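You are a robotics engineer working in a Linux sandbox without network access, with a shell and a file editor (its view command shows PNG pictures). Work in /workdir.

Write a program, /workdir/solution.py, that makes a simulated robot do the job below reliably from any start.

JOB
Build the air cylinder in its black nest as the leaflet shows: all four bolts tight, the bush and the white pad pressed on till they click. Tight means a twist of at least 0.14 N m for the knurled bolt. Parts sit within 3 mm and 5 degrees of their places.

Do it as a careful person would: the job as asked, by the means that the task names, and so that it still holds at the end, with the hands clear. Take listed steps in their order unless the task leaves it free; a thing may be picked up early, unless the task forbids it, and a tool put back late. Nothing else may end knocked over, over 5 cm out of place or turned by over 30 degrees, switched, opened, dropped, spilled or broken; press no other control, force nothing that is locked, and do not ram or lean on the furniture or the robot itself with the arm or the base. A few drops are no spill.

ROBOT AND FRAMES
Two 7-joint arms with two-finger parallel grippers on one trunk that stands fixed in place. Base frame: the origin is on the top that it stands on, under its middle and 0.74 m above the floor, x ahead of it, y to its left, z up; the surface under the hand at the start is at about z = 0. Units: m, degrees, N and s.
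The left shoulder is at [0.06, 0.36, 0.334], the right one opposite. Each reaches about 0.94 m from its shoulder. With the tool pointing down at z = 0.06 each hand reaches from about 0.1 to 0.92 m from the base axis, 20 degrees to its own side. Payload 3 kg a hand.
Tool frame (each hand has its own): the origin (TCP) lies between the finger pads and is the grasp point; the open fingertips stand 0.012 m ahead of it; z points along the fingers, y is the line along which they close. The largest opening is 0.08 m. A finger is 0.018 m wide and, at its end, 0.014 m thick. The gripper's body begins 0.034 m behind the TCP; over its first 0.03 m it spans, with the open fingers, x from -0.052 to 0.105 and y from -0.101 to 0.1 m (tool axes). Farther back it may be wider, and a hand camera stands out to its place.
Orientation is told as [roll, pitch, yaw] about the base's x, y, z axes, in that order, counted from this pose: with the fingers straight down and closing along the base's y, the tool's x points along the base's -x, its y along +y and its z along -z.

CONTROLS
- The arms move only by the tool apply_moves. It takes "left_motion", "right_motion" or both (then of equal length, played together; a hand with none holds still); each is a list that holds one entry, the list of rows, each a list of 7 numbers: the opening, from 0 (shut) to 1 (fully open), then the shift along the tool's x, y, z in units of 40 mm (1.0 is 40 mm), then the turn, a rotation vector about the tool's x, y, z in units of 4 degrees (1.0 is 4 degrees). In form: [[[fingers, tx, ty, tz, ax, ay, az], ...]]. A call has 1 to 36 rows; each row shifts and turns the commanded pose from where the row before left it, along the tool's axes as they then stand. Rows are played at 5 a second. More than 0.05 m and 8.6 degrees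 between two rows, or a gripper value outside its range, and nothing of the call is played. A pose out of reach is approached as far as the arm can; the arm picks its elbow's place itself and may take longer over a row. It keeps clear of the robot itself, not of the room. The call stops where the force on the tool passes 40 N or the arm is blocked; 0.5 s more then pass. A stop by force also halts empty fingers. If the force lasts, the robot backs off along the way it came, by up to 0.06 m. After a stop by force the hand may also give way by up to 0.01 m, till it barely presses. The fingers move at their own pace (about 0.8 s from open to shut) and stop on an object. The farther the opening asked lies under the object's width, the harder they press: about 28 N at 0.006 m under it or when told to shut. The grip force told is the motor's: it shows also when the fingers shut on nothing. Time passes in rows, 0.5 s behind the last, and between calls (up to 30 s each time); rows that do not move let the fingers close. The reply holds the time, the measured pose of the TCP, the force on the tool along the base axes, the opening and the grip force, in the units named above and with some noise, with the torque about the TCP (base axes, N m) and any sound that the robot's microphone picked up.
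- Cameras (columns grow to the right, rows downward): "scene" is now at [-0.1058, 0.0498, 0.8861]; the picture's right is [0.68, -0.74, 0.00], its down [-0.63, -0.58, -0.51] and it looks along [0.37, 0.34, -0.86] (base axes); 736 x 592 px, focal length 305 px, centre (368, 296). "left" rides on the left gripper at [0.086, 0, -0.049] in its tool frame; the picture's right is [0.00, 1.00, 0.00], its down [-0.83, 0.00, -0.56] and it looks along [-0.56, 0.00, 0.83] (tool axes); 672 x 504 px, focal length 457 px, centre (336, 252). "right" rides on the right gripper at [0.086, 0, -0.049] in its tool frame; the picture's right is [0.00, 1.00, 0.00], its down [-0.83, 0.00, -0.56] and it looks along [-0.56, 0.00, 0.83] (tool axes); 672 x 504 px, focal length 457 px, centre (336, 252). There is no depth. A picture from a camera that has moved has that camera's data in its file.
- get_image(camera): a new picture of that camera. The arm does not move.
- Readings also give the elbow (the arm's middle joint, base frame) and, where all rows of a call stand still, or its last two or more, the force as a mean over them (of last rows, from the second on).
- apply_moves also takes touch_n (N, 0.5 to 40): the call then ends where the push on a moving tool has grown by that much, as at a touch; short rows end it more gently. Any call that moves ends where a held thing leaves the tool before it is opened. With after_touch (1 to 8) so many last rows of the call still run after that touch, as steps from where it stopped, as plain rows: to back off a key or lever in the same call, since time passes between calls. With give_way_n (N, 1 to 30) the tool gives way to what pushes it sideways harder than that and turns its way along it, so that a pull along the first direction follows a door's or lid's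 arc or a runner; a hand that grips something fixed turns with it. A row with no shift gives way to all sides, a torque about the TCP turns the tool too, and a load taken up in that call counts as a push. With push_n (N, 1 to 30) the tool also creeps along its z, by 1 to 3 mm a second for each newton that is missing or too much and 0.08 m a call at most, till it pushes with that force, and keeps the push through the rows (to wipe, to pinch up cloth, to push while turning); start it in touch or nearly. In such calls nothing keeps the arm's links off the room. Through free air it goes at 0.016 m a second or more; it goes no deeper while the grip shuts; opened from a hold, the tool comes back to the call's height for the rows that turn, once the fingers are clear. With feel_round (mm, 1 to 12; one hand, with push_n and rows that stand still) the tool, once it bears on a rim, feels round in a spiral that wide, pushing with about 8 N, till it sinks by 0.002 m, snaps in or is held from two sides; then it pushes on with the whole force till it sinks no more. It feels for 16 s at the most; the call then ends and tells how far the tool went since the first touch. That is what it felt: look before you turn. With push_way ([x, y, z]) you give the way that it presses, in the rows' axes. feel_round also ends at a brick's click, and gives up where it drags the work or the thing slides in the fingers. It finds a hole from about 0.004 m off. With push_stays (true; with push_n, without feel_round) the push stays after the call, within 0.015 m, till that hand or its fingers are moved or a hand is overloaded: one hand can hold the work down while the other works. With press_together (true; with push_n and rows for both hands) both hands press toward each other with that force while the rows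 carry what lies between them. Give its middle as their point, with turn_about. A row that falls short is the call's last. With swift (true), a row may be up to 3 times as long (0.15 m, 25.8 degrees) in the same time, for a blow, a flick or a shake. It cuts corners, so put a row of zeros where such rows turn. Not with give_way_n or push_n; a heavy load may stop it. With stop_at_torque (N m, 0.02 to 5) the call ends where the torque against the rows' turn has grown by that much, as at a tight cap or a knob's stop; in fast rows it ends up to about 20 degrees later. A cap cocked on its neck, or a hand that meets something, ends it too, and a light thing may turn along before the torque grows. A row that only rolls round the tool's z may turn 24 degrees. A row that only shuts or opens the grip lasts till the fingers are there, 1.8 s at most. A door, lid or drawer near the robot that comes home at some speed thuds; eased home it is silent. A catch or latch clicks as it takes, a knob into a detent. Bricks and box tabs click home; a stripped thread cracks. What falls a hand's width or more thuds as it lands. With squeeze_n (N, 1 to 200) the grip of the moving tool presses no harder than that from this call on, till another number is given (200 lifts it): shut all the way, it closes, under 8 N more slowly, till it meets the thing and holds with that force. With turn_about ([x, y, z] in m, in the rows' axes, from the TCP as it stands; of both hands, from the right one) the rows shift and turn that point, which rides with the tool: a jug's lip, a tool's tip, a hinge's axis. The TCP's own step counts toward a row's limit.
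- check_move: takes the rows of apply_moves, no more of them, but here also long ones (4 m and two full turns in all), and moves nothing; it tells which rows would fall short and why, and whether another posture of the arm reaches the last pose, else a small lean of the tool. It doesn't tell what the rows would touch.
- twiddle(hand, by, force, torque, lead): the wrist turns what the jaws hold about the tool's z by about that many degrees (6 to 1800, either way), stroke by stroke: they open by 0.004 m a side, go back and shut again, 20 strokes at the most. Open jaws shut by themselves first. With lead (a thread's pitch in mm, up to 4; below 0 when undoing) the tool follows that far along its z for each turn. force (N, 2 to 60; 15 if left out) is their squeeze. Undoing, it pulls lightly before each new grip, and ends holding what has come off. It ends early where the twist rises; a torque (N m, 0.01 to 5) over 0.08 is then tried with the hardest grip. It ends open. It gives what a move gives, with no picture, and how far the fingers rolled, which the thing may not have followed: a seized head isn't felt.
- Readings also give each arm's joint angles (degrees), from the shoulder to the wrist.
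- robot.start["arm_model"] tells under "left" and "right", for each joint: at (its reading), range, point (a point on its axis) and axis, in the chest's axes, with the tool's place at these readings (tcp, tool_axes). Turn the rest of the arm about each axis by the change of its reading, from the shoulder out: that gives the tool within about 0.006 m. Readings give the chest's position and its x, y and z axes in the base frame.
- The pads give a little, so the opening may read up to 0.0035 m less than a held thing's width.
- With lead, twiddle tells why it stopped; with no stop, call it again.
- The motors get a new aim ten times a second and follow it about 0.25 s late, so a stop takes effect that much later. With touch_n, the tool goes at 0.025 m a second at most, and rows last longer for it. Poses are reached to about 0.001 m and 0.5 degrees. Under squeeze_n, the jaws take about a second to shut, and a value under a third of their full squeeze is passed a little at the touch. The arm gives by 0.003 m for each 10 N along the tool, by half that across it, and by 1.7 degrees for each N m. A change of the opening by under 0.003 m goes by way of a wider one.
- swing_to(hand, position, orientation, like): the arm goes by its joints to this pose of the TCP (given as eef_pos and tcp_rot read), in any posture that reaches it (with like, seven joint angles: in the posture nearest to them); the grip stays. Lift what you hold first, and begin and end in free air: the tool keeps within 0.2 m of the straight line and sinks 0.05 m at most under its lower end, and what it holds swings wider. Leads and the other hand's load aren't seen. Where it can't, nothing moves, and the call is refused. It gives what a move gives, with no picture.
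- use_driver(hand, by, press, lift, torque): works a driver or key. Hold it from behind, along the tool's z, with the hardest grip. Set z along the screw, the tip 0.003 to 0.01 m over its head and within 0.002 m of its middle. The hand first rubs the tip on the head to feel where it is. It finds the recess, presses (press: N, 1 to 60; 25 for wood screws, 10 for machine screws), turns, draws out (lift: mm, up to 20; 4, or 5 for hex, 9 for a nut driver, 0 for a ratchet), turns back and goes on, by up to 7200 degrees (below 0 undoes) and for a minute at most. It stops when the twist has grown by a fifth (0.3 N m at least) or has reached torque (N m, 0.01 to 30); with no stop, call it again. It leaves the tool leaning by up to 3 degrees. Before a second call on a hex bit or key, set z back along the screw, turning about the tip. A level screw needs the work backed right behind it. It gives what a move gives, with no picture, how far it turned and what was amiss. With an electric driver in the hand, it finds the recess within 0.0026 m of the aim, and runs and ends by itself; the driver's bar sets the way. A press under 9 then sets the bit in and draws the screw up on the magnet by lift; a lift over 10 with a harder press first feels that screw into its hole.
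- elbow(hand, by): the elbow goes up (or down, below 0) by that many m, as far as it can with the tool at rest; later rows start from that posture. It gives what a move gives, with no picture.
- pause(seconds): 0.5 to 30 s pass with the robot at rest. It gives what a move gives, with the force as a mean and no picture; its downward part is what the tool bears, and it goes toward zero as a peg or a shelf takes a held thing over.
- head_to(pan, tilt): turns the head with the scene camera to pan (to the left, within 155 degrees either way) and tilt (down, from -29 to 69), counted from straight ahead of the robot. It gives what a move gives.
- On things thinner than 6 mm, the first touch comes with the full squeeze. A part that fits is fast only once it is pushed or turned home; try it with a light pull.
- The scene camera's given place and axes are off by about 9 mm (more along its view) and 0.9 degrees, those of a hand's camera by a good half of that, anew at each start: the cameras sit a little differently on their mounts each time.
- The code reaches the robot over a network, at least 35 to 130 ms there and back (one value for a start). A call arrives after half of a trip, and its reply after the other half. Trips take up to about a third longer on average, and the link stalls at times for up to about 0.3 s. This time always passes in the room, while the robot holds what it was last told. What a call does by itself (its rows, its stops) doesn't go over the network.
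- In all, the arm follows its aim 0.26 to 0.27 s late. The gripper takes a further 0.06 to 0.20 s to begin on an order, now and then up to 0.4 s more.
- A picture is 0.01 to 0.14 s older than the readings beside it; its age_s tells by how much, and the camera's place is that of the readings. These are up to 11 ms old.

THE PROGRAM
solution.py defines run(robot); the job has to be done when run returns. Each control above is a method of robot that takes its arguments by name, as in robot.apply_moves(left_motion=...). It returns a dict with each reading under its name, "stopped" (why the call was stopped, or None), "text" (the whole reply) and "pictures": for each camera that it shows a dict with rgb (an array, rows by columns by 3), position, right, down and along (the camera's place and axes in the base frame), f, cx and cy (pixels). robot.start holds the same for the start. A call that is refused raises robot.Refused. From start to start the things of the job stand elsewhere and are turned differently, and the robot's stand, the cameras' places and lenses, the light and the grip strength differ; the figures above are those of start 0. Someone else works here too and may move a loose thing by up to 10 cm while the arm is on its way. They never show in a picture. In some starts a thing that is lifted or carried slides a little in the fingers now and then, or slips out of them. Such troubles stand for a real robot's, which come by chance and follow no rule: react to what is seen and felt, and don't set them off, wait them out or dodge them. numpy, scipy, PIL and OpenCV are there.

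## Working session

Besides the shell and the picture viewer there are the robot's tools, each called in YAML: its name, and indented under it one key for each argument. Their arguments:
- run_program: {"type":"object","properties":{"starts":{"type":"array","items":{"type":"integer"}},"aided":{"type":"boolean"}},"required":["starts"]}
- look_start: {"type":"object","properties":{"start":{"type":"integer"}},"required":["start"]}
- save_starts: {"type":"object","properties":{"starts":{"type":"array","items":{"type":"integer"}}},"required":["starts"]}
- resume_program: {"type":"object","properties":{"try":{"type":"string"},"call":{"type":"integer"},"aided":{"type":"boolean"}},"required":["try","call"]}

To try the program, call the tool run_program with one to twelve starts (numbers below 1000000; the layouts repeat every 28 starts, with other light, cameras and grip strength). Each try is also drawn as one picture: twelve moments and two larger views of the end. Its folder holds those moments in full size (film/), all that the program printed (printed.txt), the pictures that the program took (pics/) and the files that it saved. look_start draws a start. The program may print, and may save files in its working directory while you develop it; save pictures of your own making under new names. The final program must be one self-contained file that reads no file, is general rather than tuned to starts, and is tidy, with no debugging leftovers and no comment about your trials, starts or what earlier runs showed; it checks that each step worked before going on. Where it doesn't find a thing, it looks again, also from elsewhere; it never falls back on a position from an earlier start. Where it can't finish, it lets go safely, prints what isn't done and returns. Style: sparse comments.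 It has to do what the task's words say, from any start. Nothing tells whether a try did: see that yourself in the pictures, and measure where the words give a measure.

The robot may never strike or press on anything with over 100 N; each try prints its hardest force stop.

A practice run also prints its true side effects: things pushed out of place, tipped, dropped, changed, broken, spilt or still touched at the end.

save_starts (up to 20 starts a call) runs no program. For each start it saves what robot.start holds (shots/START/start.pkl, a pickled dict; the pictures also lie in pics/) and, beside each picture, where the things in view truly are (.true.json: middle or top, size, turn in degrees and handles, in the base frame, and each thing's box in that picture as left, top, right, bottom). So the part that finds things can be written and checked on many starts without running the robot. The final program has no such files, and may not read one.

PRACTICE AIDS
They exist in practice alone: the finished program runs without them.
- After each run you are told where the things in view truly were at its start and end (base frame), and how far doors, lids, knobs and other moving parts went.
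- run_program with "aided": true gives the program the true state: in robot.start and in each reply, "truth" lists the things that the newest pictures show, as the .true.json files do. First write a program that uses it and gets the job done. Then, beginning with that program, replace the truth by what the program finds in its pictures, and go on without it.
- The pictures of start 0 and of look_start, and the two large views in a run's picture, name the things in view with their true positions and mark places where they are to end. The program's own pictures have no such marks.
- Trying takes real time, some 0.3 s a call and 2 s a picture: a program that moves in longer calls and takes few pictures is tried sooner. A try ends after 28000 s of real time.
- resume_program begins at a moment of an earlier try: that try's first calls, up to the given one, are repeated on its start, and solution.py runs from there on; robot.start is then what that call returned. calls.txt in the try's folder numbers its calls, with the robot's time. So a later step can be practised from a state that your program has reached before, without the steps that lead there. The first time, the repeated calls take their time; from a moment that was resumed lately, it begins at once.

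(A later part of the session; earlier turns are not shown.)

```bash
cd /workdir && cat src/50_find.py src/70_arm.py
```

```text
# ---------------------------------------------------------------- finding things

# Each kind's colour, the height in mm at which its outline is sought, and the yaws to try.
LOOKS = {
    "leaflet": ("light", 3, np.arange(-10, 11)),
    "nest": ("dark", 7, np.arange(-90, 90, 6)),
    "rear head": ("blue", 23, np.arange(0, 90, 6)),
    "front head": ("light", 21, np.arange(0, 90, 6)),
    "bolt": ("dark", 121, [0]),
    "cushion ring": ("yellow", 9, [0]),
    "wiper ring": ("red", 8, [0]),
    "spring": ("green", 30, [0]),
    "bush": ("copper", 20, [0]),
    "magnet ring": ("dark", 8, [0]),
    "pad": ("light", 20, [0]),
    "barrel": ("light", 69, [0]),
    "piston": ("light", 13, [0]),
}
BOLT_FOOT, BOLT_HEAD = 6 * MM, 0.114
CELL, COARSE = 1.5 * MM, 2.5 * MM


def unhidden(view, ignored):
    """Pixels that show neither the robot nor one of some things."""
    mask = view.open_pixels()
    for thing in ignored:
        points = thing.balls()[:, :3]
        points += 3 * MM * unit(points - thing.middle)
        if thing.kind == "leaflet":
            face = grid((0, 1.01), (-0.51, 0.52), 0.034)[..., [0, 1, 0]].reshape(-1, 3)
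            points = thing.at + face * (LEAFLET_LEAN * LEAFLET_HEIGHT, LEAFLET_WIDTH, LEAFLET_HEIGHT) @ thing.axes.T
        points = points[(points - view.eye) @ view.axes[:, 2] > 0.02]
        if len(points):
            cv2.fillConvexPoly(mask, cv2.convexHull(np.int32(view.project(points))), 0)
    return mask


def colour_share(views, name, points, ignored=()):
    """The share of the views that have the colour at each point."""
    total, count = np.zeros((2, *points.shape[:-1]), np.float32)
    for view in views:
        pixels = view.project(points)
        shown = view.sample(unhidden(view, ignored), pixels, cv2.INTER_NEAREST)
        total += shown * view.sample(view.colour(name), pixels)
        count += shown
    return total / np.maximum(count, min(len(views), 3) / 2 + 0.5)


def stencil(kind, yaw):
    """Weights that add up a colour inside the kind's outline and take it off around the outline."""
    shape = SHAPES[kind]
    reach = (int(shape.radius / CELL) + 5) * CELL
    points = grid((-reach, reach + CELL / 2), (-reach, reach + CELL / 2), CELL, LOOKS[kind][1] * MM) @ rz(yaw)
    face, outline = shape.holds(points), shape.bodies[0].holds(points, 0)
    around = ndimage.binary_dilation(outline, iterations=4) & ~outline
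    return np.float32(face / face.sum() - around / around.sum())


def candidates(kind, views, xs, ys, leaflets=(), others=(), count=3, foot=0.0):
    """Places within a range where a standing thing of that kind seems to be, as (merit, thing), best first."""
    colour, height, yaws = LOOKS[kind]
    points = grid(xs, ys, CELL, foot + height * MM)
    share = colour_share(views, colour, points, leaflets)
    response, best_yaw = np.zeros((2, *share.shape))
    for yaw in yaws:
        this = cv2.filter2D(share, -1, stencil(kind, yaw))
        best_yaw[this > response] = yaw
        response = np.maximum(response, this)
    for other in others:
        response[other.shape.bodies[0].holds(other.local(points) * (1, 1, 0), 5 * MM)] = 0
    found = []
    while len(found) < count and response.max() > 0.12:
        peak = np.unravel_index(response.argmax(), response.shape)
        turns = {"nest": (0, 180), "rear head": (0, 90, 180, 270)}.get(kind, (0,))
        guesses = [standing(kind, points[peak], best_yaw[peak] + turn, foot) for turn in turns]
        if kind == "rear head":
            port = MM * grid((-41, -31), (-4, 4.1), 1, 15)
            guesses = [max(guesses, key=lambda head: -colour_share(views, "wood", head.at + port @ head.axes.T).mean()
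                           - colour_share(views, "blue", head.at + port @ head.axes.T).mean())]
        doubts = level(3 * MM, (yaws[1] - yaws[0]) * 0.7 if len(yaws) > 1 else 0)
        thing, contrast = max((fit(guess, views, doubts, others) for guess in guesses), key=lambda pair: pair[1])
        found.append((response[peak] * contrast ** 2, thing))
        response[norm((points - thing.at)[..., :2]) < 1.5 * thing.shape.radius] = 0
    return sorted(found, key=lambda pair: -pair[0])


class Haze:
    """How much of a kind's colour the views have at each point of the space over a part of the table."""

    def __init__(self, kind, views, xs, ys, room, others):
        self.part, colour = standing(kind, (0, 0)), LOOKS[kind][0]
        self.thickest = {"bolt": BOLT_HEAD * UP, "piston": 0.007 * UP}.get(kind, self.part.middle)
        self.points = np.float32(grid(xs, ys, COARSE))[:, :, None] + np.float32(np.outer(np.arange(0, 0.17, COARSE), UP))
        alike = [other for other in others if other.kind in LOOKS and LOOKS[other.kind][0] == colour]
        slabs = [colour_share(views, colour, slab, [*room.leaflets, *alike]) for slab in batches(self.points, 24)]
        self.share = ndimage.gaussian_filter(np.concatenate(slabs) ** 2, 0.8)
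        self.lumps = ndimage.gaussian_filter(self.share, 0.4 * self.part.shape.radius / COARSE)
        dense = self.lumps >= min(0.12, self.lumps.max())
        self.lumps[dense] *= np.hstack([room.gap(some, 0) > 0 for some in batches(self.points[dense, None], 5000)])

    def peaks(self, height=None):
        lumps = self.lumps * (np.abs(self.points[..., 2] - height) <= COARSE / 2 if height else 1)
        for _ in range(3):
            if lumps.max() > max(0.4 * self.lumps.max(), 0.12):
                peak = self.points[np.unravel_index(lumps.argmax(), lumps.shape)]
                lumps[norm(self.points[:, :, 0, :2] - peak[:2]) < 2 * self.part.shape.radius] = 0
                yield vec(peak[:2], height or peak[2])

    def mean_share(self, points):
        cells = np.moveaxis(points - self.points[0, 0, 0], -1, 0) / COARSE
        return ndimage.map_coordinates(self.share, cells, order=0).mean(-1) * (cells[2].min(-1) >= -1)

    def poses(self, axes, height=None):
        """Poses with some of those axes, well apart, in which most of the part lies in its colour."""
        shape = self.part.shape
        body = np.array(shape.bodies[0].rims() if shape.is_square else self.part.balls())[:, :3] - self.thickest
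        body = body[np.linspace(0, len(body) - 1, 30).astype(int)] @ axes.swapaxes(1, 2)
        steps = np.linspace(-0.6, 0.6, 11 if height else 5) * shape.radius
        for peak in self.peaks(height):
            anchors = peak + np.array(list(itertools.product(steps, steps, [0] if height else steps)))
            merit = np.array([self.mean_share(anchor + body) for anchor in anchors])
            enough = max(0.7 * merit.max(), 0.15)
            for _ in range(9):
                i, j = np.unravel_index(merit.argmax(), merit.shape)
                if merit[i, j] > enough:
                    yield Thing(self.part.kind, anchors[i] - axes[j] @ self.thickest, axes[j])
                merit[:, axes[:, :, 2] @ axes[j, :, 2] > 0.9] = 0


def stripe(view, heads, axes):
    """How much a view shows, where each bolt's shaft would be, an even stripe that differs from both its sides."""
    points = heads[:, None] - np.linspace(0.025, 0.1, 7)[:, None] * axes[:, None]
    aside = 5.5 * MM * unit(np.cross(axes, heads - view.eye))[:, None]
    left, middle, right = (view.sample(view.tones, view.project(points + side * aside)) for side in (-1, 0, 1))
    across, along = np.minimum(norm(middle - left), norm(middle - right)), norm(np.diff(middle, axis=1))
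    return (across / (across + 1)).mean(1) - (along / (along + 2)).mean(1)


def leaning_bolts(views, xs, ys, room):
    """Poses, well apart, with one end low, the head where it is dark and the shaft along a stripe."""
    random, found = np.random.default_rng(), []
    points = (grid(xs, ys, 5 * MM)[:, :, None] + np.outer(np.arange(0.009, 0.12, 5 * MM), UP)).reshape(-1, 1, 3)
    heads = [some[colour_share(views, "dark", some, room.leaflets) > 0.6] for some in batches(points, 30000)]
    heads = (head for head in random.permutation(np.vstack(heads)) if room.gap(head[None], 0) > 5 * MM)
    directions = unit(random.normal(size=(12000, 3)))
    for head in itertools.islice(heads, 1500):
        tips = head[2] - BOLT_HEAD * directions[:, 2]
        axes = directions[(tips > -MM) & (tips < (0.1 if head[2] < 0.02 else 0.014))]
        merit = sum(stripe(view, head[None], axes) for view in views)
        found += [(merit[k], np.linspace(head - BOLT_HEAD * axes[k], head, 8)) for k in np.argsort(-merit)[:5]]
    kept = []
    for _, shaft in sorted(found, key=lambda pair: -pair[0]):
        if len(kept) < 8 and all(norm(shaft - other).max() > 0.012 for other in kept) and room.gap(shaft, 0) > -MM:
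            kept.append(shaft)
    return [Thing("bolt", shaft[0], turn_onto(UP, shaft[-1] - shaft[0])) for shaft in kept]


def fallen_tilts(kind):
    return {LYING_TILT[kind], *([] if kind in (*REVERSIBLE, "piston", "bolt") else [90.0, 180.0])}


def fallen_candidates(kind, views, xs, ys, room, others):
    """Poses in which a part seems to lie on the table, or to stand or lean on other things; each with a weight."""
    haze, shape = Haze(kind, views, xs, ys, room, others), SHAPES[kind]
    pace = np.degrees(6 * MM / norm(haze.part.balls()[:, :3] - haze.thickest).max())
    yaws = rz(np.arange(0, 360, pace / 2))
    spins = rz(np.arange(0, 360 if kind == "rear head" else 1, 90))
    for tilt in fallen_tilts(kind):
        for pose in haze.poses(yaws @ ry(tilt), resting(kind, (0, 0), 0, tilt).at[2] + haze.thickest @ ry(tilt)[2]):
            doubts = twists(rz(pose.yaw).T[:2] * [[4 * MM + 0.05 * shape.height], [4 * MM]], [1.5 * pace * UP])
            yield from ((fit(replace(pose, axes=pose.axes @ spin), views, doubts, others)[0], 1.0) for spin in spins)
    for pose in haze.poses(yaws):
        doubts = twists(MM * np.diag([4, 4, 10]), [pace * UP] * shape.is_square)
        yield from ((fit(replace(pose, axes=pose.axes @ spin), views, doubts, others, 4)[0], 0.9) for spin in spins)
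    leans = (yaws[::2, None] @ ry(np.linspace(0, 180, int(180 / pace) + 2))).reshape(-1, 3, 3)
    for pose in leaning_bolts(views, xs, ys, room) if kind == "bolt" else haze.poses(leans):
        shifts = pose.axes.T * [[4 * MM], [4 * MM], [4 * MM + 0.05 * shape.height]]
        doubts = twists(shifts, 1.2 * pace * pose.axes.T[:2 + shape.is_square])
        yield fit(fit(pose, views, doubts, others, 5)[0], views, doubts / 2, others, 5)[0], 0.8


def evidence(thing, views, others):
    """How much speaks for a pose, and the mean contrast of its edges."""
    seen = [Edges(thing, view, others) for view in views]
    contrast = np.sqrt(np.hstack([0, *[edges.nearest(np.zeros(len(edges.points)), 1.0)[1] for edges in seen]]))
    return (contrast - 0.2).sum(), contrast.sum() / (len(contrast) + 20)


def settled(thing):
    """The same pose, made exact where it is close to standing upright or to resting on the table."""
    axis = -thing.axis if thing.kind in REVERSIBLE and thing.tilt > 90 else thing.axis
    yaw = thing.yaw if abs(axis[2]) > 0.99 else np.degrees(np.arctan2(axis[1], axis[0]))
    for tilt in (0.0, *fallen_tilts(thing.kind)):
        rest = resting(thing.kind, thing.middle, yaw, tilt)
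        if norm(rest.middle - thing.middle) + norm(rest.axis - axis) * thing.size < 4 * MM:
            return rest
    tilt = 0.0 if axis[2] > 0.99 else np.degrees(np.arctan2(norm(axis[:2]), axis[2]))
    pose = resting(thing.kind, thing.middle, yaw, tilt)
    return pose.shifted(thing.middle - pose.middle)


def sighting(kind, views, centre, reach, room, others, seats):
    """The likeliest pose of a part near a place, with the contrast of its edges."""
    xs, ys = centre[:2, None] + (-reach, reach)
    upright = candidates(kind, views, xs, ys, room.leaflets, others, 3, BOLT_FOOT * (kind == "bolt"))
    found = [(thing, 1.0) for _, thing in upright] + list(fallen_candidates(kind, views, xs, ys, room, others))
    found = [(thing, weight) for thing, weight in found if not thing.clashes(others)]
    found += [(fit(seat, views, level(3 * MM), others)[0], 1.2) for seat in seats]
    if not found:
        return None, 0.0
    best = max(found, key=lambda pair: evidence(pair[0], views, others)[0] * pair[1])[0]
    return settled(best), evidence(best, views, others)[1]


def is_gone(thing, view, others):
    """Whether the view shows bare wood where the thing should be."""
    reach = thing.shape.radius
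    face = grid((-reach, reach), (-reach, reach), reach / 8, LOOKS[thing.kind][1] * MM)
    points = thing.at + face[thing.shape.holds(face)] @ thing.axes.T
    shown = view.shows(points)
    for other in others:
        shown[shown] = ~other.hides(points[shown], view.eye)
    return (shown.mean() > 0.7 and view.sample(view.colour("wood"), view.project(points[shown])).mean() > 0.7
            and fit(thing, [view], level(1.5 * MM), others)[1] < 0.22)


def table_edge(views):
    """How far to the left the table's wood is seen to go."""
    points = grid((0.1, 0.45), (0.4, 1.0), 2 * MM)
    wood = sum(view.sample(view.colour("wood") * view.open_pixels(), view.project(points)) > 0.8 for view in views)
    rows = np.count_nonzero(wood, 0) > 20
    return points[0, np.argmin(np.append(rows, False)) - 1, 1] if rows[0] else 0.0


def clutter_heights(views, room):
    """For each cell of the table, how high things without a model may reach: up to where wood shows behind."""
    points = grid(*np.c_[FIELD_FROM, FIELD_TO][:2], VOXEL)
    woods = [np.uint8(view.colour("wood") > 0.5) * view.open_pixels() for view in views]
    woods = [cv2.erode(cv2.medianBlur(wood, 3), np.ones((5, 5))) for wood in woods]
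    free = np.array([sum(view.sample(wood, view.project(points + z * UP), cv2.INTER_NEAREST)
                         for view, wood in zip(views, woods)) for z in np.arange(0, LEAFLET_HEIGHT, VOXEL)]) > 0
    heights = np.argmax(np.concatenate([free[:-2] & free[1:-1] & free[2:], np.ones_like(free[:1])]), 0) * VOXEL
    unseen = sum(view.sample(unhidden(view, room.leaflets), view.project(points), cv2.INTER_NEAREST)
                 * view.shows(points + 3 * VOXEL * UP) for view in views) < 2
    x, y = points[..., 0], points[..., 1]
    gap = room.including(ARM_FEET).gap(points[..., None, :], 0)
    heights[unseen | (gap < 0.012) | (x < 0.03) | (y > room.left_wall - 0.04)] = 0
    heights[(gap < 0.05) & ~ndimage.binary_opening(heights > 0, np.ones((2, 2)))] = 0
    for leaflet in room.leaflets:
        heights[unseen & (x > leaflet.at[0]) & (y < leaflet.at[1] - LEAFLET_WIDTH - 0.05)] = LEAFLET_HEIGHT
    return heights


def clutter_field(heights):
    """Distances to the clutter. Tall things are given more room, as leads may hang from them."""
    tall = ndimage.grey_dilation(ndimage.grey_opening(heights * (heights > 0.15), size=3), size=7)
    levels = np.arange(FIELD_FROM[2], FIELD_TO[2], VOXEL)
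    taken = levels < np.maximum(heights, tall)[..., None]
    return np.float32((ndimage.distance_transform_edt(~taken) - 0.6) * VOXEL)


# ---------------------------------------------------------------- driving an arm

def levelled(hand, axis, q):
    """Postures near the given ones in which an axis of the tool frame stands upright."""
    for _ in range(3):
        at, axes = tool_pose(hand, q)
        q = followed(hand, q, [at], [turned(np.degrees(np.cross(axes @ axis, UP))) @ axes])[0]
    return q


def paced(hand, leg, gently):
    """Every so many of a fine row of postures, up to the last."""
    travel = norm(np.diff(link_frames(hand, leg)[0], axis=0))
    turn = np.abs(np.diff(leg, axis=0)).max(1) / (25 if gently else 45)
    way = np.cumsum(np.max([travel[:, 3] / 0.07, travel[:, 7] / 0.06 * gently, turn], 0))
    return leg[1:][np.searchsorted(way, np.linspace(0, way[-1], int(way[-1]) + 2)[1:])]


class Arm:
    """One arm with its gripper and camera. The readings are shared with the other arm."""

    def __init__(self, robot, hand, readings):
        self.robot, self.hand, self.readings = robot, hand, readings
        self.opening, self.held, self.held_width, self.clicked = FULL_OPENING, None, 0.0, False
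        self.aim, self.aim_axes, self.clear_height = self.at, self.axes, 0.0
        self.lens, self.bias = np.zeros(6), []
        self.goal, self.shunned = self.q, []

    @property
    def q(self):
        return vec(self.readings[self.hand + "_joint angles"])

    @property
    def at(self):
        return vec(self.readings[self.hand + "_eef_pos"])

    @property
    def axes(self):
        return Rotation.from_euler("xyz", self.readings[self.hand + "_tcp_rot"], degrees=True).as_matrix() @ DOWN

    @property
    def width(self):
        return self.readings[self.hand + "_width"]

    @property
    def touched(self):
        return bool(self.readings["stopped"])

    @property
    def load(self):
        return self.held.carried(self.at, self.axes)

    def balls(self):
        return np.c_[arm_balls(self.hand, self.q), ARM_R]

    def call(self, control, **arguments):
        reply = getattr(self.robot, control)(**arguments)
        self.readings.update(reply)
        heard = str(reply.get("heard"))
        clicks = heard.count("snap") + heard.count("click")
        self.clicked |= clicks > 0
        self.readings["catches"] += clicks - heard.count("pop")
        if reply.get("stopped") or "push_n" in arguments:
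            self.aim = self.at
            if not {"touch_n", "push_n"} & arguments.keys() or norm(turn_of(self.axes.T @ self.aim_axes)) > 1.5:
                self.aim_axes = self.axes
        if self.held and self.width < self.held_width - 3.5 * MM:
            self.aim, self.aim_axes = self.at, self.axes
            raise Dropped(f"the {self.held.kind} has left the fingers")
        return reply

    def play(self, rows, **options):
        """Rows of an opening, a shift and a turn. Tells whether they ran to their end."""
        rows = np.array(rows) / vec(FULL_OPENING, [0.04] * 3, [4] * 3)
        return not self.call("apply_moves", **{self.hand + "_motion": [rows.tolist()]}, **options)["stopped"]

    def go(self, at, axes=None, speed=0.1, **options):
        """Straight to a pose; tells whether the way was free."""
        axes = self.aim_axes if axes is None else axes
        shift, turn = (at - self.aim) @ self.aim_axes, turn_of(self.aim_axes.T @ axes)
        count = min(int(max(norm(shift) / speed * 5, norm(turn) / 6)) + 1, 36)
        self.aim, self.aim_axes = at, axes
        free = self.play([vec(self.opening, shift @ turned(turn * k / count) / count, turn / count)
                          for k in range(count)], **options)
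        if norm(self.at - self.aim) > (4 * MM if "touch_n" in options else 0.012):
            self.aim, self.aim_axes, free = self.at, self.axes, False
        return free

    def fall_short(self):
        self.aim, self.aim_axes = self.at, self.axes
        self.shunned.append(self.goal)
        raise Trouble(f"the {self.hand} arm cannot get where it should")

    def rise(self, **options):
        """Back up to where the last swing ended."""
        return self.aim[2] >= self.clear_height or self.go(vec(self.aim[:2], self.clear_height), **options)

    def push(self, force, seconds=1.0, **options):
        way = (-UP @ self.aim_axes).tolist()
        self.play([vec(self.opening, np.zeros(6))] * int(5 * seconds), push_n=force, push_way=way, **options)

    def grip(self, opening):
        if min(opening, FULL_OPENING) != self.opening:
            self.opening = min(opening, FULL_OPENING)
            self.play([vec(self.opening, np.zeros(6))] * 2)

    def stroke(self, about, sweep, pace, torque, count=1):
        """Turns what stands between the fingers clockwise about an upright line, from one side of the present
        pose to the other. Tells how far, and whether the twist reached that torque."""
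        at, axes, wide = self.aim, self.aim_axes, self.opening
        play = partial(self.play, turn_about=((about - at) * (1, 1, 0) @ axes).tolist(), swift=pace > 8)

        def rows(opening, angle=0):
            steps = int(np.ceil(abs(angle) / (pace if angle > 0 else max(pace, 8)))) or 1
            return [vec(opening, -axes[2] * angle / steps * 0.005 * MM, -axes[2] * angle / steps)] * steps

        def regrip(angle):
            return rows(wide) + rows(wide, -angle) + rows(wide) + rows(0)

        play(regrip(sweep)[1:])
        if play(rows(0, 2 * sweep) + (regrip(2 * sweep) + rows(0, 2 * sweep)) * (count - 1), stop_at_torque=torque):
            play(rows(wide) + rows(wide, -sweep))
            return 2 * sweep * count, False
        angle = sweep - turn_of(self.axes @ axes.T)[2]
        self.play(rows(wide) * 2)
        self.go(at, axes)
        return angle, True

    def swing(self, goal, room):
        """By a clear path of short joint moves to a posture. It plans anew where the arm strays from the path."""
        self.goal, self.clear_height = goal, 0.0
        for last in (False, False, True):
            if all(self.stride(q) < 0.02 or last for q in self.route(goal, room)):
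                break
        self.clear_height = self.aim[2]

    def route(self, goal, room):
        """Postures on the way to a goal. A part is carried in small steps, and level if that can be done."""
        fingers = [[0, side * (self.width / 2 + 9 * MM), z, 14 * MM] for side in (1, -1) for z in (0, -0.02)]
        balls = np.vstack([PALM * vec(SIDE[self.hand], 1), fingers] + ([self.held.balls()[::2]] if self.held else []))

        def spare(q):
            q = mended(q)
            centres = placed(balls, *tool_pose(self.hand, q))
            gap = np.minimum(room.gap(centres, balls[:, 3]), (centres[..., 2] - balls[:, 3]).min(-1))
            return np.minimum(room.spare(self.hand, q), (gap - margin) * 0.015 / margin) - (joint_room(q) < -2)

        ways = [(np.array, 0.035, 0), (np.array, 0.022, 200), (np.array, 0.012, 900)]
        if self.held and not self.load.is_fallen and not self.held.carried(*tool_pose(self.hand, goal)).is_fallen:
            ways = [(partial(levelled, self.hand, self.held.axis), margin, 0) for margin in (0.035, 0.02)] + ways
        for mended, margin, tries in ways:
            if path := find_path(self.hand, self.q, goal, spare, tries):
                legs = [mended(between(start, node, 0.5)) for start, node in zip([self.q, *path], path)]
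                if max(np.abs(np.diff(leg, axis=0)).max() for leg in legs) < 2:
                    return [q for leg in legs for q in paced(self.hand, leg, bool(self.held))][:-1] + [goal]
        return self.fall_short()

    def stride(self, q, halvings=2):
        """To a posture nearby; tells how far the links end from it.

        What the robot refuses is done in halves, and at last in a straight line."""
        at, axes = tool_pose(self.hand, q)
        angles = Rotation.from_matrix(axes @ DOWN).as_euler("xyz", degrees=True)
        try:
            if not self.call("swing_to", hand=self.hand, position=at.tolist(), orientation=angles.tolist(),
                             like=q.tolist())["stopped"]:
                self.aim, self.aim_axes = at, axes
        except self.robot.Refused:
            for half in ((self.q + q) / 2, q) if halvings else ():
                self.stride(half, halvings - 1)
            if not halvings:
                self.go(at, axes)
        if norm(self.at - at) > 0.012:
            self.fall_short()
        return norm(arm_balls(self.hand, self.q) - arm_balls(self.hand, q))[np.nonzero(BALL_LINK > 2)].max()

    def picture(self, others):
        self.call("pause", seconds=0.5)
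        picture = self.call("get_image", camera=self.hand)["pictures"][self.hand]
        self.bias.append(picture["position"] - self.at - self.axes @ CAMERA_AT)
        picture = dict(picture, position=picture["position"] - np.median(self.bias, 0))
        return View(picture, self.lens, self.width, np.vstack([others, self.balls()[:len(BALL_R)]]))
```

```bash
cd /workdir && cat src/60_plan.py
```

```text
# ---------------------------------------------------------------- choosing grips and postures

# How far below its top, in mm, the fingertips take each part, and how wide it is there.
HOLDS = {"rear head": (12, 58), "cushion ring": (5, 26), "barrel": (22, 38), "piston": (24, 10),
         "magnet ring": (7.5, 28), "spring": (16, 21.5), "front head": (12, 58), "bush": (8, 24),
         "bolt": (14, 17.6), "wiper ring": (7.5, 20), "pad": (11, 22)}
# How far from its foot a fallen part may be taken, where that is not its middle, and how wide it is there.
FALLEN_HOLDS = {"barrel": ((35, 38), (52, 38)), "piston": ((67, 10), (87, 10), (30, 10), (7, 31)),
                "spring": ((28, 21.5),), "bush": ((17, 24), (2, 16)), "bolt": ((115, 17.6), (78, 6), (30, 6))}
PORT_HEIGHT, PORT_ROOM = 0.012, 0.007
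FINGER_PLAY, STROKE_PLAY = 0.012, 0.005
FINGER_END = vec(0.009, 0.014, TIP)
HOVER = 0.07
RELAY_COST, COST_LIMIT = 2.0, 30.0


@dataclass(eq=False)
class Grip:
    """A part as it sits in the tool frame, its width there, and how much wider the fingers open."""
    held: Thing
    width: float
    cost: float = 0.0
    play: float = FINGER_PLAY

    @property
    def opening(self):
        return min(self.width + self.play, FULL_OPENING)

    def tool_for(self, thing, spin):
        axes = rz(spin) @ thing.axes @ self.held.axes.T
        return thing.middle - axes @ self.held.middle, axes

    @cached_property
    def sideways(self):
        """The same with the part off to one side, for a finger to push it to the middle."""
        room = (FULL_OPENING - self.opening) / 2
        return [Grip(self.held.shifted(vec(0, aside, 0)), self.width, self.cost + 2.5, self.play + 2 * abs(aside))
                for aside in (room / 2, -room / 2, room, -room) if abs(aside) > 4 * MM]


def grip_at(part, tip, axes, cost, width=None):
    return Grip(part.in_tool(tip - TIP * axes[:, 2], axes), width or HOLDS[part.kind][1] * MM, cost)


@cache
def standing_grips(kind, depth, handicap=0.0):
    height, inset, found = SHAPES[kind].height, min(depth / 2, TIP), []
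    turns = range(0, 360, 90) if kind == "rear head" else [0]
    offsets = [0] if kind == "bolt" else vec(0, 1, -1) * (0.012 if "head" in kind else 3.5 * MM)
    for turn, pitch, offset in itertools.product(turns, range(-60, 61, 6), offsets):
        axes, over_port = tool_axes(turn, pitch), turn % 180 > 0
        corner = inset * np.cos(np.radians(pitch)) + 7.5 * MM * abs(np.sin(np.radians(pitch)))
        contact = max(min(height - depth + corner, height - 2.5 * MM), corner + 1.5 * MM)
        tip = PORT_HEIGHT * UP - PORT_ROOM * axes[:, 2] if over_port else contact * UP + inset * axes[:, 2]
        cost = handicap + 0.5 * over_port + 0.2 * bool(pitch) + abs(pitch) / 40 + bool(offset)
        found.append(grip_at(standing(kind, (0, 0)), tip + offset * rz(turn)[:, 0], axes, cost))
    return sorted(found, key=lambda grip: grip.cost)


def low_grip(part, contact, axes, cost, width):
    """With the fingertips as far past a point as the table allows."""
    inset = (contact[2] - part.floor - 1.5 * MM - FINGER_END[0] * abs(axes[2, 0])) / -axes[2, 2]
    return grip_at(part, contact + min(inset, 5 * MM) * axes[:, 2], axes, cost, width)


@cache
def fallen_grips(kind, tilt):
    """Across the part, or at a higher cost, from end to end."""
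    part, found = resting(kind, (0, 0), 0, tilt), []
    over_port = 0.018 * UP * part.shape.is_square * abs(part.axis[0])
    holds = ([(0, part.at + along * MM * part.axis, width * MM) for along, width in FALLEN_HOLDS.get(kind, ())]
             or [(0, part.middle + over_port, None)])
    if kind == "piston":
        holds.append((90, part.at + 7 * MM * part.axis + 0.013 * UP, 0.0135))
    elif kind not in ("spring", "bolt") and abs(tilt - 90) < 25:
        holds.append((90, part.middle + over_port, np.ptp(part.shape.rims[:, :3] @ part.axes[0])))
    for (turn, contact, width), flip, pitch in itertools.product(holds, (0, 180), range(-54, 55, 6)):
        found.append(low_grip(part, contact, tool_axes(turn + flip, pitch), (abs(pitch) + turn) / 80, width))
    return sorted(found, key=lambda grip: grip.cost)


def grips(part):
    """The ways to hold a part, the plainest first."""
    if part.is_fallen:
        return fallen_grips(part.kind, round(part.tilt))
    depth, is_long = HOLDS[part.kind][0] * MM, part.kind in ("barrel", "piston", "spring")
    return standing_grips(part.kind, depth) + (standing_grips(part.kind, 0.011, 2.0) if is_long else [])


def rough_holds(part):
    """Holds that do for drawing a part along: a pinch at any angle, or a corner of the shut fingers on its top."""
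    points = part.balls()[:, :3]
    top = points[points[:, 2] > points[:, 2].max() - MM].mean(0)
    core = top - min(part.shape.radius, (top[2] - part.floor) / 2) * UP
    for yaw, pitch in itertools.product(range(0, 360, 15), range(-42, 43, 14)):
        axes = tool_axes(yaw, pitch)
        along, across, _ = ((points - top) @ rz(yaw)).T
        low, high = np.percentile(across[np.abs(along) < 0.011], (0, 100))
        if high - low < FULL_OPENING - FINGER_PLAY:
            yield low_grip(part, core + axes[:, 1] * (low + high) / 2, axes, 20 * (high - low), high - low)
        for roll in (8, -8, 16, -16, 22, -22) if top[2] - part.floor < 0.04 else ():
            rolled = axes @ turned(vec(roll, 0, 0))
            yield Grip(part.in_tool(top + rolled @ (FINGER_END * np.sign(rolled[2])), rolled), 0, 4 + abs(roll) / 20, 0)


@dataclass(eq=False)
class Site:
    """Where a part is taken or put: the heights that the hand may come down from, the better first,
    the work that the fingers may come close to, and how far the part is to be turned either way or drawn along."""
    thing: Thing
    rises: tuple
    work: tuple = ()
    spins: tuple = ()
    sweep: float = 0.0
    slide: tuple = (0.0, 0.0, 0.0)


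@dataclass
class Stance:
    """A tool pose at a site, reached straight down from a posture that lies higher by the rise."""
    hand: str
    grip: Grip
    site: Site
    at: np.ndarray
    axes: np.ndarray
    rise: float
    posture: np.ndarray
    cost: float

    def gap(self, thing):
        """How near the arm comes to a thing."""
        balls = hand_balls(self.hand, self.grip.opening)
        links = arm_balls(self.hand, lowered(self.hand, self.posture[None], self.rise)[-1, 0])
        centres, radii = np.vstack([placed(balls, self.at, self.axes), links]), np.r_[balls[:, 3], ARM_R]
        return (block_gaps(thing.blocks(), np.linspace(centres, centres + self.site.slide, 9)).min(-1) - radii).min()


def followed(hand, q, ats, axes):
    """The postures that an arm goes through as its tool follows some poses."""
    passed = []
    for at, goal in zip(ats, axes):
        for _ in range(2):
            J, (p, R) = jacobian(hand, q), tool_pose(hand, q)
            error = np.c_[at - p, np.cross(R, goal, axis=-2).sum(-1) / 2]
            q = q + np.degrees(J.swapaxes(1, 2) @ np.linalg.solve(J @ J.swapaxes(1, 2) + 1e-5 * np.eye(6),
                                                                  error[..., None]))[..., 0]
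        passed.append(q)
    return np.array(passed)


def lowered(hand, q, drop):
    at, axes = tool_pose(hand, q[0])
    return followed(hand, q, between(at, at - drop * UP, 0.025), itertools.repeat(axes))


def strain(q):
    """A cost that grows near the joints' limits and away from the plain elbow-up posture."""
    room = np.minimum(q - np.maximum(Q_MIN, (-180, -180, -180, 34, -180, -180, -360)), Q_MAX - q)
    room = (room * (1, 1, 1, 1.6, 1, 1, 0.7)).min(-1)
    cost = 3 * np.clip(1 - room / 20, 0, 1) ** 2 + np.abs(q[..., 2]) / 90 + np.abs(q[..., 4]) / 150
    return np.where(room > 4, cost + 1.5 * (q[..., 5] < 5) + np.maximum(q[..., 3] - 160, 0) / 5, np.inf)


def crowding(gap, enough):
    return np.where(gap >= 0, 2 * np.clip(1 - gap / enough, 0, 1) ** 2, np.inf)


def cramp(hand, room, grip, site, ats, axes):
    """The cost of the hand's nearness to other things, for each row of poses."""
    balls = hand_balls(hand, grip.opening)
    centres = placed(balls, ats, axes)
    close = np.min([centres[..., 2], *np.moveaxis(block_gaps(site.work, centres), -1, 0)], (0, 2)) - balls[:, 3]
    gap = np.minimum(room.gap(centres, balls[:, 3]).min(1), close[:, balls[:, 2] < -0.035].min(1))
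    blocked = close.min(1) < MM * bool(site.sweep)
    if grip.play > FINGER_PLAY:
        pushed = site.thing.middle * (1, 1, 0) - grip.held.middle[1] * axes[:, 0, :, 1]
        blocked |= block_gaps([*room.blocks, *site.work], pushed).min(-1) < HOLDS[site.thing.kind][1] * MM / 2
    return np.where(blocked, np.inf, crowding(gap - 3 * MM, 0.015))


def best_stance(hand, room, grip, site, limit=COST_LIMIT):
    """The cheapest stance with that grip; None if none is under the limit."""
    spins = site.spins or np.arange(0, 360, site.thing.symmetry or 7.5)
    middle = int(np.ceil(site.sweep / 13 + norm(site.slide) / 0.02))
    shares = np.linspace(-1, 1, 2 * middle + 1)
    ats, axes = grip.tool_for(site.thing, np.add.outer(spins, shares * site.sweep))
    if limit <= grip.cost or axes[0, 0, 2, 2] > -0.15:
        return None
    ats, best = ats + np.outer(np.maximum(shares, 0), site.slide), None
    cramps = cramp(hand, room, grip, site, ats, axes)
    for (extra, rise), k in itertools.product(enumerate(site.rises), np.argsort(cramps)):
        cost, pose = grip.cost + cramps[k] + 1.5 * extra, (ats[k, middle], axes[k, middle])
        q = postures(hand, pose[0] + rise * UP, pose[1], 3.0) if cost < limit else np.zeros((0, 7))
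        q = q[cost + strain(q) + 0.2 < limit]
        if not len(q):
            continue
        passed = lowered(hand, q, rise)
        costs = cost + room.dislike(q) + np.abs(np.diff(passed, axis=0)).max((0, 2)) / 20
        swept = [followed(hand, passed[-1], ats[k, middle::way], axes[k, middle::way])[-1] for way in (1, -1) if middle]
        passed = np.array([passed[0], passed[len(passed) // 2], passed[-1], *swept])
        costs += strain(passed).max(0) * (2 if site.sweep else 1)
        passed, costs = passed[:, costs < limit], costs[costs < limit]
        if len(costs):
            costs += crowding(room.including(site.work).spare(hand, passed).min(0), 0.025)
            if costs.min() < limit:
                limit = costs.min()
                best = Stance(hand, grip, site, *pose, rise, passed[0, costs.argmin()], limit)
    return best


@dataclass
class Move:
    """One carry of a part, or without a put, a draw along the table. Its cost includes what has to follow.
    A bolt may be taken only to rake another part."""
    take: Stance
    put: Stance = None
    cost: float = 0.0
    raked: Thing = None


class Planner:
    """Plans the moves of one part, in the rooms that the two arms have."""

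    def __init__(self, rooms, work):
        self.rooms, self.work, self.known = rooms, work, {}

    def site(self, thing, any_yaw=False):
        near = block_gaps(self.work, thing.middle * (1, 1, 0)) < 0
        clear = max([0, *np.array(self.work)[near, 6] - thing.floor]) + 0.015
        low = HOVER if thing.kind == "bolt" else HOLDS[thing.kind][0] * MM + 0.018
        rises = sorted({max(HOVER, clear), max(low, clear)}, reverse=True)
        return Site(thing, rises, self.work, range(0, 360, 15) if any_yaw else ())

    def stance(self, hand, grip, site, limit):
        case = hand, grip, site.thing, *site.slide
        stance, tried = self.known.get(case, (None, 0))
        if not stance and limit > tried:
            stance = best_stance(hand, self.rooms[hand], grip, site, limit)
            self.known[case] = stance, limit
        return stance if stance and stance.cost < limit else None

    def cheapest(self, choices, limit=COST_LIMIT):
        best = None
        for hand, grip, site in choices:
            best = self.stance(hand, grip, site, best.cost if best else limit) or best
        return best

    def lift(self, hand, grip, site, limit):
        approaches = [grip, *grip.sideways] if site.thing.is_low or site.thing.is_fallen else [grip]
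        return self.cheapest(((hand, approach, site) for approach in approaches), limit)

    def lifts(self, part, limit):
        """The ways to take a part, as (grip, stance)."""
        site = self.site(part)
        for grip, hand in itertools.product(grips(part), HANDS):
            if take := self.lift(hand, grip, site, limit):
                limit = limit if part.is_fallen else min(limit, take.cost + 3)
                yield grip, take

    def is_handy(self, part, limit):
        site = self.site(part)
        return any(self.stance(hand, grip, site, limit) for grip in grips(part) if grip.cost < 1 for hand in HANDS)

    def direct(self, part, goal, limit=COST_LIMIT):
        best, site = None, self.site(part)
        for grip, hand in itertools.product(grips(part), HANDS):
            put = self.stance(hand, grip, goal, limit - grip.cost)
            if take := put and self.lift(hand, grip, site, limit - put.cost):
                limit = take.cost + put.cost
                best = Move(take, put, limit)
        return best

    def relay(self, part, spots, goal=None, limit=COST_LIMIT):
        """To the one of the free spots from which the goal is reached best."""
        lifts, best = sorted(self.lifts(part, limit - RELAY_COST), key=lambda lift: lift[1].cost), None
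        if goal:
            spots = [spot.moved(vec(0, 0, 0, yaw * UP)) for spot in spots for yaw in range(0, spot.symmetry or 1, 30)]
        for spot in spots if lifts else ():
            cost, site = RELAY_COST + abs(wrap(spot.tilt, 90)) / 8, self.site(spot, any_yaw=not goal)
            if goal:
                onward = self.direct(spot, goal, limit - cost - lifts[0][1].cost)
                cost += onward.cost if onward else np.inf
            for grip, take in lifts:
                if put := self.stance(take.hand, grip, site, limit - cost - take.cost):
                    limit = cost + take.cost + put.cost
                    best = Move(take, put, limit)
        return best

    def slides(self, part):
        """Short ways along the table to where a part can be taken."""
        floor = self.rooms["left"].including(self.work)
        slides = [length * rz(angle)[0] for length in (0.1, 0.06, 0.03) for angle in range(0, 360, 20)]
        gaps = floor.gap(np.linspace(0, slides, 9, axis=1)[:, :, None] + part.balls()[:, :3] * (1, 1, 0), 0)
        rolling = norm(np.cross(unit(np.array(slides)), part.axis))
        for k in np.argsort(0.2 * norm(slides) + 0.1 * rolling - np.minimum(gaps[:, -1], 0.055)):
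            if gaps[k].min() >= min(gaps[k, 0], 5 * MM) and self.is_handy(part.shifted(slides[k]), 6):
                yield slides[k]

    def holds(self, part):
        site = replace(self.site(part), spins=[0])
        found = [best_stance(hand, self.rooms[hand], hold, site, 12) for hold in rough_holds(part) for hand in HANDS]
        return sorted(filter(None, found), key=lambda stance: stance.cost)[:60]

    def draw(self, holds, slide):
        best = self.cheapest(((hold.hand, hold.grip, replace(hold.site, slide=slide)) for hold in holds), 12)
        return best and Move(best)

    def rake(self, part, slide, bolt, around):
        best, heading = None, np.degrees(np.arctan2(slide[1], slide[0]))
        for roll, lean, aside in itertools.product((0, 40, -40, 80, -80), (40.0, 52.0), (0, 20, -20, 40, -40)):
            pose = behind(part, unit(slide), rz(heading + aside) @ ry(lean) @ rz(roll))
            swept = np.linspace(0, slide, 9)[:, None] + pose.balls()[:, :3]
            if block_gaps(around, swept).min() > 3 * MM and block_gaps(FOOT_ZONES, swept).min() > 0:
                best = self.direct(bolt, replace(self.site(pose), slide=slide), best.cost - 1 if best else 12) or best
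        return best and replace(best, raked=part)


def behind(part, way, axes):
    """A leaning bolt with its tip just over the table, ready to push a low part that way."""
    tips = vec(part.middle[:2], 4.5 * MM) - np.arange(0, 0.09, MM / 2)[:, None] * way
    gaps = block_gaps(part.blocks(), tips[:, None] + np.arange(0, 0.07, MM)[:, None] * axes[:, 2]).min((1, 2))
    return Thing("bolt", tips[np.argmax(gaps > 5.5 * MM)], axes)


def turning_stance(rooms, site, heading, depth, sweeps):
    """The stance for the longest strokes on a bolt that lies in that heading from the rod."""
    best, limit = None, COST_LIMIT
    for sweep, grip, hand in itertools.product(sweeps, standing_grips("bolt", depth), HANDS):
        spins = [heading + side + aside for side in (0, 180) for aside in range(sweep - 50, 51 - sweep, 10)]
        grip = replace(grip, cost=4 * grip.cost + 100 / sweep, play=STROKE_PLAY)
        if stance := best_stance(hand, rooms[hand], grip, replace(site, spins=spins, sweep=sweep), limit):
            best, limit = stance, stance.cost
    return best


def righting_tilts(part):
    """The tilts at which a fallen part may be set down, for it to tip the rest of a quarter turn back."""
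    steady = 0.6 * np.degrees(np.arctan2(part.shape.radius, part.shape.height / 2))
    if part.tilt > 135:
        return [90, 99, 108] + [114, 119] * (not part.shape.is_square)
    if part.kind == "bolt" or part.kind == "bush" and part.tilt > 45:
        return []
    return [tilt for tilt in (0, 8, 16, 26, 34) if tilt <= steady * part.is_fallen]


def free_spots(room, part, ys, tilts):
    """Some places on the table, well apart, with room for a part and the hand."""
    points = grid((0.16, 0.47), ys, 0.01).reshape(-1, 1, 3)
    gap = room.gap(points + 5 * MM * UP, part.size if max(tilts, default=0) > 45 else part.shape.radius)
    merit = np.minimum(gap, 0.04) + 0.5 * np.minimum(room.gap(points + 0.1 * UP, 0), 0.13)
    merit[gap < 0.015] = 0
    spots = []
    while len(spots) < 10 and merit.max() > 0:
        spots.append(points[merit.argmax(), 0])
        merit[norm(points[:, 0] - spots[-1]) < 0.07] = 0
    return [resting(part.kind, spot, 0, tilt) for tilt in tilts for spot in spots]
```

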